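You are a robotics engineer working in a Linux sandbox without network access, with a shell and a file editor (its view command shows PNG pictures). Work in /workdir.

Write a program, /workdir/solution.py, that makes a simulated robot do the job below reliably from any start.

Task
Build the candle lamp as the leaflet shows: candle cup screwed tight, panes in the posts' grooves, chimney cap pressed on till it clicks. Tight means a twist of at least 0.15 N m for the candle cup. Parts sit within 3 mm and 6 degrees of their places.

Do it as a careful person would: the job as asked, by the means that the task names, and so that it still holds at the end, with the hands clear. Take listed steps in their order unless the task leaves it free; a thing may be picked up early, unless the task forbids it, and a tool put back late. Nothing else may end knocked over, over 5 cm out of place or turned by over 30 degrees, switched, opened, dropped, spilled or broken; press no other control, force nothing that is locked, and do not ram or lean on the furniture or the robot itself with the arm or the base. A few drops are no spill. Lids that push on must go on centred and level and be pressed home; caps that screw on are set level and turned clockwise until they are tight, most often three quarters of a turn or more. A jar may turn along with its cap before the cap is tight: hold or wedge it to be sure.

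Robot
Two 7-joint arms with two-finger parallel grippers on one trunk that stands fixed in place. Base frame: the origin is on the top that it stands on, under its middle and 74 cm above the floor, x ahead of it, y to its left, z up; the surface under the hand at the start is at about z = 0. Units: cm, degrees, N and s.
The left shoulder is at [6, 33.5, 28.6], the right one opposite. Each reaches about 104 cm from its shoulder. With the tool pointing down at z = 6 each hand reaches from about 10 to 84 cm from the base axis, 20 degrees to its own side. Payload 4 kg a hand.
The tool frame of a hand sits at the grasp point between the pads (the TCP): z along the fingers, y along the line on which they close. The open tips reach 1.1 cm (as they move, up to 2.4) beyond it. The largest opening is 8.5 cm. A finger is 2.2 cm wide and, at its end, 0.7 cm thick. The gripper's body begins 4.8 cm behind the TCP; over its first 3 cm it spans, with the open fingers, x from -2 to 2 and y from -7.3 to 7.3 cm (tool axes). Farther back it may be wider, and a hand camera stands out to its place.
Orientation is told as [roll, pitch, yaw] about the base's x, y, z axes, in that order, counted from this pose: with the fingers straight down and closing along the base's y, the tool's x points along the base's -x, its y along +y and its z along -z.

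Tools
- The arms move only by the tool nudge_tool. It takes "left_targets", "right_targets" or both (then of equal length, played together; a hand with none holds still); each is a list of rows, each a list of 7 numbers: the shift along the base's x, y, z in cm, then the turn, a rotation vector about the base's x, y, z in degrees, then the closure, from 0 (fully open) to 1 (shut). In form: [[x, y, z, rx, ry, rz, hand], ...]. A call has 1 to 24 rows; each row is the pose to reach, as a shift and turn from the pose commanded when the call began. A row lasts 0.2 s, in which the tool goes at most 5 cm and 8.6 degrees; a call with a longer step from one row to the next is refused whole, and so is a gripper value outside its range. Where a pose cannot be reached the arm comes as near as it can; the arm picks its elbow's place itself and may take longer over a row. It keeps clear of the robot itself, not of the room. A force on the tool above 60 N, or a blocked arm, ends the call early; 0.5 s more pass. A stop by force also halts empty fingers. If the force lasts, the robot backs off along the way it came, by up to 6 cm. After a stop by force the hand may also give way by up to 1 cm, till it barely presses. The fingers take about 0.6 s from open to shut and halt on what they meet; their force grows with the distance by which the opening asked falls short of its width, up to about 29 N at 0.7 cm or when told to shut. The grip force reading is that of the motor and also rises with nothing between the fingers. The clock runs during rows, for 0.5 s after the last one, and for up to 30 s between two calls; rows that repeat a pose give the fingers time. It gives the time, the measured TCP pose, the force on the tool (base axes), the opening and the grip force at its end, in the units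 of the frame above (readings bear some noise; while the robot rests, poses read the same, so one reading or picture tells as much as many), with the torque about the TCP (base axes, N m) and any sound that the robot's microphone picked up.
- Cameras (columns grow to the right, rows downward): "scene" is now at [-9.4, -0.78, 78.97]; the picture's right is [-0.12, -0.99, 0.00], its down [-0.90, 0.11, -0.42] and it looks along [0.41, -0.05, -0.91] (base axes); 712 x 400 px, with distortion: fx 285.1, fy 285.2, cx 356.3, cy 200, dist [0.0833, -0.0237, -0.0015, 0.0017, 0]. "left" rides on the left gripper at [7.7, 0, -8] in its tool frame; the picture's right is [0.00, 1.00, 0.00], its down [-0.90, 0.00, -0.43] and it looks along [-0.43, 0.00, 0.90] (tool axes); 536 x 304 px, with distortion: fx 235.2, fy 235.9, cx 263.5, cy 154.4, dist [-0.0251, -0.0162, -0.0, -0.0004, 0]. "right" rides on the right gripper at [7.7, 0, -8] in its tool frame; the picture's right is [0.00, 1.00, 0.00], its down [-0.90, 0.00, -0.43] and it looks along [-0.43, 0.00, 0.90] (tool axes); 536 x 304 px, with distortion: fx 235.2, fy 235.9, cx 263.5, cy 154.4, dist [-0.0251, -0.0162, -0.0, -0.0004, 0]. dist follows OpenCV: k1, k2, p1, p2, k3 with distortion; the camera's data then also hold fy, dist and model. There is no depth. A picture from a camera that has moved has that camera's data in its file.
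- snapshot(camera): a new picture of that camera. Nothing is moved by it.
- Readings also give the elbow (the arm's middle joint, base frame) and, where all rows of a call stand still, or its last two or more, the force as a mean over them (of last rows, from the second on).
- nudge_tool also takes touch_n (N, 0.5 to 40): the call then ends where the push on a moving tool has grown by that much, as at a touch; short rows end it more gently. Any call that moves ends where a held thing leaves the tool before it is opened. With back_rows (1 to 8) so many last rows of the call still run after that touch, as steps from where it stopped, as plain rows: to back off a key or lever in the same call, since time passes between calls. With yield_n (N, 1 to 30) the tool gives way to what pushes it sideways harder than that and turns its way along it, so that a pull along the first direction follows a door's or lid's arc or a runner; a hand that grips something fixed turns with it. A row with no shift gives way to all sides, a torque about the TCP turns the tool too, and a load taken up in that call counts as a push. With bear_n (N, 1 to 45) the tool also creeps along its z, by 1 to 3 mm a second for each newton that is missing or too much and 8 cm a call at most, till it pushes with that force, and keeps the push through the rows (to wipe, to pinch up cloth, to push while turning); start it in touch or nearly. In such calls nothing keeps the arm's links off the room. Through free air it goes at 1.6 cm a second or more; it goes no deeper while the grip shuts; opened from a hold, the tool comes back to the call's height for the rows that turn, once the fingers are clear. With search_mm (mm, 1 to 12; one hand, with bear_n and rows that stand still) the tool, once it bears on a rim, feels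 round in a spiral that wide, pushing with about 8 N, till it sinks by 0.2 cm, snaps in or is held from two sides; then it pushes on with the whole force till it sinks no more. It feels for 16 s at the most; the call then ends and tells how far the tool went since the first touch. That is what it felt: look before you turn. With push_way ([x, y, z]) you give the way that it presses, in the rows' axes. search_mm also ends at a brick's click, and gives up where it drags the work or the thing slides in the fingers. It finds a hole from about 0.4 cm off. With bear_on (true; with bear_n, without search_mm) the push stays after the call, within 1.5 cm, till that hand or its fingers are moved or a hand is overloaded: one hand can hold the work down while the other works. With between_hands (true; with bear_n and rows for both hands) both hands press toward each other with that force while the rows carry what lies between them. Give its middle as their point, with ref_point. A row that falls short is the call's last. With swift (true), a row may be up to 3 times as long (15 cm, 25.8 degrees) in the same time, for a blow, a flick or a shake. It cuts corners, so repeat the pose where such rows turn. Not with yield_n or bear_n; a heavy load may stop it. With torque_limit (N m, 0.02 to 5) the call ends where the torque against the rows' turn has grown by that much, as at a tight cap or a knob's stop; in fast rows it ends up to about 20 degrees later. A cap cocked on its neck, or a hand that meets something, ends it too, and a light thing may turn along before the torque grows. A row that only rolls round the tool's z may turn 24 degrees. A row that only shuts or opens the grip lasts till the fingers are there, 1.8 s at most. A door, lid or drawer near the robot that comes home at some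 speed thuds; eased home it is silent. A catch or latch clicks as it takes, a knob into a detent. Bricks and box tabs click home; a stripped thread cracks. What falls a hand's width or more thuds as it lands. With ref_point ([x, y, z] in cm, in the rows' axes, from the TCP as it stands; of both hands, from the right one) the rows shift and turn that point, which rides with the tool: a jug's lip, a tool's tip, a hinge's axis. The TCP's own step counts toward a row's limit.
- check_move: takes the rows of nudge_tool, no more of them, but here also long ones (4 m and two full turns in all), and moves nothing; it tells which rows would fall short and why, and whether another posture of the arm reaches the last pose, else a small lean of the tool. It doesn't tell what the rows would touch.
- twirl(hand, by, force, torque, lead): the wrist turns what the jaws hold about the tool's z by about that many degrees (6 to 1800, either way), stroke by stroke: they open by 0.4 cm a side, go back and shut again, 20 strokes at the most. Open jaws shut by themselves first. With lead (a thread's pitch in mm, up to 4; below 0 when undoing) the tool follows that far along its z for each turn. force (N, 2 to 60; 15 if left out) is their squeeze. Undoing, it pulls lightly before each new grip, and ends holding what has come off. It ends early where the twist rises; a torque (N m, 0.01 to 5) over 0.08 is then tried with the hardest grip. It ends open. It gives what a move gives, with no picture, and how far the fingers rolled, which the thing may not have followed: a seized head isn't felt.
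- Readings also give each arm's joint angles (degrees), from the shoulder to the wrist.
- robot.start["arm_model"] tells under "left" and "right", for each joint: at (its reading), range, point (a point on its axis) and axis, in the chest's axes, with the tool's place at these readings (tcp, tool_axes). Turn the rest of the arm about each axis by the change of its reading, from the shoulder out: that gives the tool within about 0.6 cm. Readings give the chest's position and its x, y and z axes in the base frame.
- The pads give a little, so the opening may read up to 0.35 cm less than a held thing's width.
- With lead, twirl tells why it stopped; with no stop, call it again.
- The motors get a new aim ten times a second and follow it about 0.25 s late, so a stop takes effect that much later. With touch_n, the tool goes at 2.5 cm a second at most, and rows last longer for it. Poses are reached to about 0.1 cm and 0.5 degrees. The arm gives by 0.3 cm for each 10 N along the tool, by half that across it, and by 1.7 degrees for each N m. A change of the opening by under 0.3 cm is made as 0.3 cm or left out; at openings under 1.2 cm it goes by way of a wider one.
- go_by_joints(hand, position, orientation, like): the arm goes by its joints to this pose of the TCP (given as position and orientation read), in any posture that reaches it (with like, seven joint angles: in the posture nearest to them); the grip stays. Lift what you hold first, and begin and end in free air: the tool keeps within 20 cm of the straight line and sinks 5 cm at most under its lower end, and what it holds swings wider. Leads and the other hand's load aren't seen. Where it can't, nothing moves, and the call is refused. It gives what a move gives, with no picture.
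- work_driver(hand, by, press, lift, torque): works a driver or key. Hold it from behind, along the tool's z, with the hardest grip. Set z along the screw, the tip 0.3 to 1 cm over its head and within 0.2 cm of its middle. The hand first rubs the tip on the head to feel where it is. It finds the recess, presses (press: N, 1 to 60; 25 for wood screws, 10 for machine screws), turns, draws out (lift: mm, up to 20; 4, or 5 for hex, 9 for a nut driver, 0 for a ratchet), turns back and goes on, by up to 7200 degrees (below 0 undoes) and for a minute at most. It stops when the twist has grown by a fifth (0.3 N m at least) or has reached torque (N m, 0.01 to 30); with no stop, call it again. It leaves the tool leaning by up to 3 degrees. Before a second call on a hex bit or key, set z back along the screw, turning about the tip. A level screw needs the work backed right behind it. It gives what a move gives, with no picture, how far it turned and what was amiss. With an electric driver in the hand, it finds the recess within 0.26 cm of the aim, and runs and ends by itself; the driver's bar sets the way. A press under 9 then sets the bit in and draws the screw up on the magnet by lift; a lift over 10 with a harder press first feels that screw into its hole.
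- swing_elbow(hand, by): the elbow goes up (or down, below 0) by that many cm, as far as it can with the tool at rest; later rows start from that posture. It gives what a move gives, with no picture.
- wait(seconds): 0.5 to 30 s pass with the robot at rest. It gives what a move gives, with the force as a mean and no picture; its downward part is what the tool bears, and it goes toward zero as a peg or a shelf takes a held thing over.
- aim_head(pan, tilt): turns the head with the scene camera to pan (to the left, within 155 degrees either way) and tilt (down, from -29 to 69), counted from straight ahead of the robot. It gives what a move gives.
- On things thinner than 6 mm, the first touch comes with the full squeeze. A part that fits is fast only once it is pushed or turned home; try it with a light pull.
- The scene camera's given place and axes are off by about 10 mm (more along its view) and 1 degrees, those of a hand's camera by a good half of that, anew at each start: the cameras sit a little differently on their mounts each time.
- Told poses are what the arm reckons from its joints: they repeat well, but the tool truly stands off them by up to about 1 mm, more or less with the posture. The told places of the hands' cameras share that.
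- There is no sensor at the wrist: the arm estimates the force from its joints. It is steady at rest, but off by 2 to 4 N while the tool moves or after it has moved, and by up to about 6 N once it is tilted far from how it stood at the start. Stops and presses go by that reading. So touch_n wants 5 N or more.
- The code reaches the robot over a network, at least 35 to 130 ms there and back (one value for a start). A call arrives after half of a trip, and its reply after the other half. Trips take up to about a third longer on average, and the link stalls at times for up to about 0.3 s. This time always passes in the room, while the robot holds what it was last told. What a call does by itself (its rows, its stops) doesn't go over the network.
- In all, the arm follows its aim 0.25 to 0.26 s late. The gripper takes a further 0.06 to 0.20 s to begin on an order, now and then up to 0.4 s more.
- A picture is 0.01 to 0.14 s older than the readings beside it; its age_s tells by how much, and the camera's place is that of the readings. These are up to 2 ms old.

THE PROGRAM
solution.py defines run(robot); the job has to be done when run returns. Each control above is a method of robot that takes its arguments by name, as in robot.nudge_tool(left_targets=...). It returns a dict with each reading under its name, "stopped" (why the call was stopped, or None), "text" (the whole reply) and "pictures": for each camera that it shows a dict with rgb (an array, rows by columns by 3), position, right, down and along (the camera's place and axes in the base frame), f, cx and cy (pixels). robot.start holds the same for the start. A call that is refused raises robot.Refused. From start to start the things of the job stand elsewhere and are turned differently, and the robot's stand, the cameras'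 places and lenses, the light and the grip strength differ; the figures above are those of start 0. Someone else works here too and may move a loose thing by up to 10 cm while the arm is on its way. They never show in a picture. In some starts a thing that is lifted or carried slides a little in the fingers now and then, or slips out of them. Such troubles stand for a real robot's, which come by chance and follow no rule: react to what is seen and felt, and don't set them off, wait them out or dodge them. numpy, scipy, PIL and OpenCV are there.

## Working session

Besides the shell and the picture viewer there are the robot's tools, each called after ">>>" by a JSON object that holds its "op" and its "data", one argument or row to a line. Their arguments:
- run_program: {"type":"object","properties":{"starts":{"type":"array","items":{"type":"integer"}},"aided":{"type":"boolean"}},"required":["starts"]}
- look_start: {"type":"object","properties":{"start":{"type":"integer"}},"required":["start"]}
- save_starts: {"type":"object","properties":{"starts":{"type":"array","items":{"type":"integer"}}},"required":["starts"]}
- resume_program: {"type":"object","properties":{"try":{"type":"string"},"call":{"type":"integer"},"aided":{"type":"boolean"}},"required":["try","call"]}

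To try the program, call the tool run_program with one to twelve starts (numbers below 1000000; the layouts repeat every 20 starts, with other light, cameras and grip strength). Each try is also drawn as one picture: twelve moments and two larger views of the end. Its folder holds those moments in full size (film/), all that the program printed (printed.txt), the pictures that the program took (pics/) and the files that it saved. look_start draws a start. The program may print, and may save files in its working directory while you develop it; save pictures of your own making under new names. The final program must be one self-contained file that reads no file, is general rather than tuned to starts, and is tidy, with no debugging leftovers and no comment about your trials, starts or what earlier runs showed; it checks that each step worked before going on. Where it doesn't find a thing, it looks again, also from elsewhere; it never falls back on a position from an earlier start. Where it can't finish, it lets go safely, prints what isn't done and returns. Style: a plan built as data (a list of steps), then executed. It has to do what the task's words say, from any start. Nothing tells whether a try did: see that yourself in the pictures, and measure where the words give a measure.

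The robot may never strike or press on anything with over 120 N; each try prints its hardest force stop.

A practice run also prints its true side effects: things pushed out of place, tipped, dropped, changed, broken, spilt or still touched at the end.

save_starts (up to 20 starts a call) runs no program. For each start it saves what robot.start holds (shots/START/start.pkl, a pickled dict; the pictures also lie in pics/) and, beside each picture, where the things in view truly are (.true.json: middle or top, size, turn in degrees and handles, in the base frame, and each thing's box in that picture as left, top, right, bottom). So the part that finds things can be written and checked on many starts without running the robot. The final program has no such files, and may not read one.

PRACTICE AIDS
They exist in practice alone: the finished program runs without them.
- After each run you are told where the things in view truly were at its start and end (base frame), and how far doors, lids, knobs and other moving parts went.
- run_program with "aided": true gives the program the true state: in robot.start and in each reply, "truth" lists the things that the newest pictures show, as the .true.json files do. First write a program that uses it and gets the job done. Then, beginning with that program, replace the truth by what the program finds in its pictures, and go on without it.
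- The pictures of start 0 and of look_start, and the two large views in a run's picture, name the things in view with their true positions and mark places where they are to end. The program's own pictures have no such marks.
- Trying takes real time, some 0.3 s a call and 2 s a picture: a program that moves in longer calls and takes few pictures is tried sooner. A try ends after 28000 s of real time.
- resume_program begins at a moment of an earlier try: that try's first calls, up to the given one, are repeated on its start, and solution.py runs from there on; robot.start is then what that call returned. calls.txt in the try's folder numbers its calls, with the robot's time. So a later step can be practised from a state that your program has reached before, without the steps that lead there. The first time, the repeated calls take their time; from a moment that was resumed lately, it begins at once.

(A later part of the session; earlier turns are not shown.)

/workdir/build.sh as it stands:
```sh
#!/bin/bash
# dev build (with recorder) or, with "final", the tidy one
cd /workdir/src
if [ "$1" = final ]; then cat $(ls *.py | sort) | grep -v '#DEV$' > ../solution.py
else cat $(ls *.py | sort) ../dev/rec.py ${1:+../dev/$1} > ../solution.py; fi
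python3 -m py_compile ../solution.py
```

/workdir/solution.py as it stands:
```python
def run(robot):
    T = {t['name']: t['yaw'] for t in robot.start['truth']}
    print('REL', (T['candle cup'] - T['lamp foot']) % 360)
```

>>> {"op": "resume_program", "data": {
  "try": "037_start219",
  "call": 65,
  "aided": true
}}

```text
start 219: the program ran to its end; ended at 134 s after 0 calls; force stops 0; side effects: none; picture: runs/055_start219/film.png
truly, at the start (base frame, cm): lamp foot middle [29.3, 40.9, 1.7], turned -92.0 degrees; drip dish middle [44.8, 55.3, 0.5], turned 128.0 degrees; lamp candle middle [43.9, 36.1, 2.5], turned -53.0 degrees; grooved post middle [22.7, 53.8, 8.2], turned 90.0 degrees; grooved post middle [27.7, 57.8, 8.2], turned -180.0 degrees; grooved post middle [32.7, 53.8, 8.2], turned 90.0 degrees; grooved post middle [37.7, 57.8, 8.2], turned 90.0 degrees; amber pane middle [23.9, 28.7, 6.9], turned -90.0 degrees; amber pane middle [29.1, 28.7, 6.9], turned -90.0 degrees; amber pane middle [33.9, 28.7, 6.9], turned -90.0 degrees; amber pane middle [38.9, 28.7, 6.9], turned -90.0 degrees; lamp top frame middle [7.0, 19.2, 0.6], turned -169.0 degrees; lamp roof middle [38.5, 68.1, 3.3], turned -90.0 degrees; candle cup middle [40.6, 44.8, 1.5], turned 15.0 degrees; carousel vane middle [44.4, 4.2, 2.9], turned 0.0 degrees; carousel vane middle [44.3, -2.1, 2.9], turned 0.0 degrees
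truly, at the end (base frame, cm): lamp foot middle [29.4, 40.9, 1.7], turned -93.0 degrees; drip dish middle [29.3, 40.9, 2.5], turned 144.0 degrees; lamp candle middle [43.9, 36.1, 2.5], turned -53.0 degrees; grooved post middle [22.7, 53.8, 8.2], turned 90.0 degrees; grooved post middle [27.7, 57.8, 8.2], turned -180.0 degrees; grooved post middle [32.7, 53.8, 8.2], turned 90.0 degrees; grooved post middle [37.7, 57.8, 8.2], turned 90.0 degrees; amber pane middle [23.9, 28.7, 6.9], turned -90.0 degrees; amber pane middle [29.1, 28.7, 6.9], turned -90.0 degrees; amber pane middle [33.9, 28.7, 6.9], turned -90.0 degrees; amber pane middle [38.9, 28.7, 6.9], turned -90.0 degrees; lamp top frame middle [7.0, 19.2, 0.6], turned -169.0 degrees; lamp roof middle [38.5, 68.1, 3.3], turned -90.0 degrees; candle cup middle [29.4, 40.9, 4.0], turned 71.0 degrees; chimney cap middle [10.2, 42.8, 1.1], turned 5.0 degrees; pane holder middle [31.5, 28.7, 1.4], turned -90.0 degrees
REL 164.0
```

>>> {"op": "resume_program", "data": {
  "try": "037_start219",
  "call": 156,
  "aided": true
}}

```text
start 219: the program ran to its end; ended at 283 s after 0 calls; force stops 0; side effects: none; picture: runs/056_start219/film.png
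truly, at the start (base frame, cm): lamp foot middle [29.3, 40.9, 1.7], turned -92.0 degrees; drip dish middle [44.8, 55.3, 0.5], turned 128.0 degrees; lamp candle middle [43.9, 36.1, 2.5], turned -53.0 degrees; grooved post middle [22.7, 53.8, 8.2], turned 90.0 degrees; grooved post middle [27.7, 57.8, 8.2], turned -180.0 degrees; grooved post middle [32.7, 53.8, 8.2], turned 90.0 degrees; grooved post middle [37.7, 57.8, 8.2], turned 90.0 degrees; amber pane middle [23.9, 28.7, 6.9], turned -90.0 degrees; amber pane middle [29.1, 28.7, 6.9], turned -90.0 degrees; amber pane middle [33.9, 28.7, 6.9], turned -90.0 degrees; amber pane middle [38.9, 28.7, 6.9], turned -90.0 degrees; lamp top frame middle [7.0, 19.2, 0.6], turned -169.0 degrees; lamp roof middle [38.5, 68.1, 3.3], turned -90.0 degrees; candle cup middle [40.6, 44.8, 1.5], turned 15.0 degrees; carousel vane middle [44.4, 4.2, 2.9], turned 0.0 degrees; carousel vane middle [44.3, -2.1, 2.9], turned 0.0 degrees
truly, at the end (base frame, cm): lamp foot middle [29.3, 41.0, 1.7], turned -102.0 degrees; drip dish middle [29.3, 41.0, 2.4], turned 135.0 degrees; lamp candle middle [43.9, 36.1, 2.5], turned -53.0 degrees; grooved post middle [22.7, 53.8, 8.2], turned 90.0 degrees; grooved post middle [27.7, 57.8, 8.2], turned -180.0 degrees; grooved post middle [32.7, 53.8, 8.2], turned 90.0 degrees; grooved post middle [37.7, 57.8, 8.2], turned 90.0 degrees; amber pane middle [23.9, 28.7, 6.9], turned -90.0 degrees; amber pane middle [29.1, 28.7, 6.9], turned -90.0 degrees; amber pane middle [33.9, 28.7, 6.9], turned -90.0 degrees; amber pane middle [38.9, 28.7, 6.9], turned -90.0 degrees; lamp top frame middle [7.0, 19.2, 0.6], turned -169.0 degrees; lamp roof middle [38.5, 68.1, 3.3], turned -90.0 degrees;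 candle cup middle [29.3, 41.0, 3.7], turned 34.0 degrees; chimney cap middle [10.2, 42.8, 1.1], turned 5.0 degrees; pane holder middle [31.5, 28.7, 1.4], turned -90.0 degrees
REL 136.0
```

```bash
cd /workdir && ./build.sh final && cmp solution.py runs/037_start210/solution.py && echo "solution.py restored: identical to the one that ran 210-219"
```

```text
solution.py restored: identical to the one that ran 210-219
```

```bash
cd /workdir && for s in 210 219; do cmp solution.py runs/037_start$s/solution.py && echo "identical to try $s"; done; wc -l solution.py; grep -c "truth\|open(\|DEV" solution.py; python3 -m py_compile solution.py && echo compiles; cat runs/037_start21*/printed.txt | sort | uniq -c
```

```text
identical to try 210
identical to try 219
1573 solution.py
0
compiles
      1 Starting over with "pane 4 in the grooves": the pane does not look seated.
      1 Starting over with "post 4 in the foot": the post does not look seated.
     10 The lamp is built.
```

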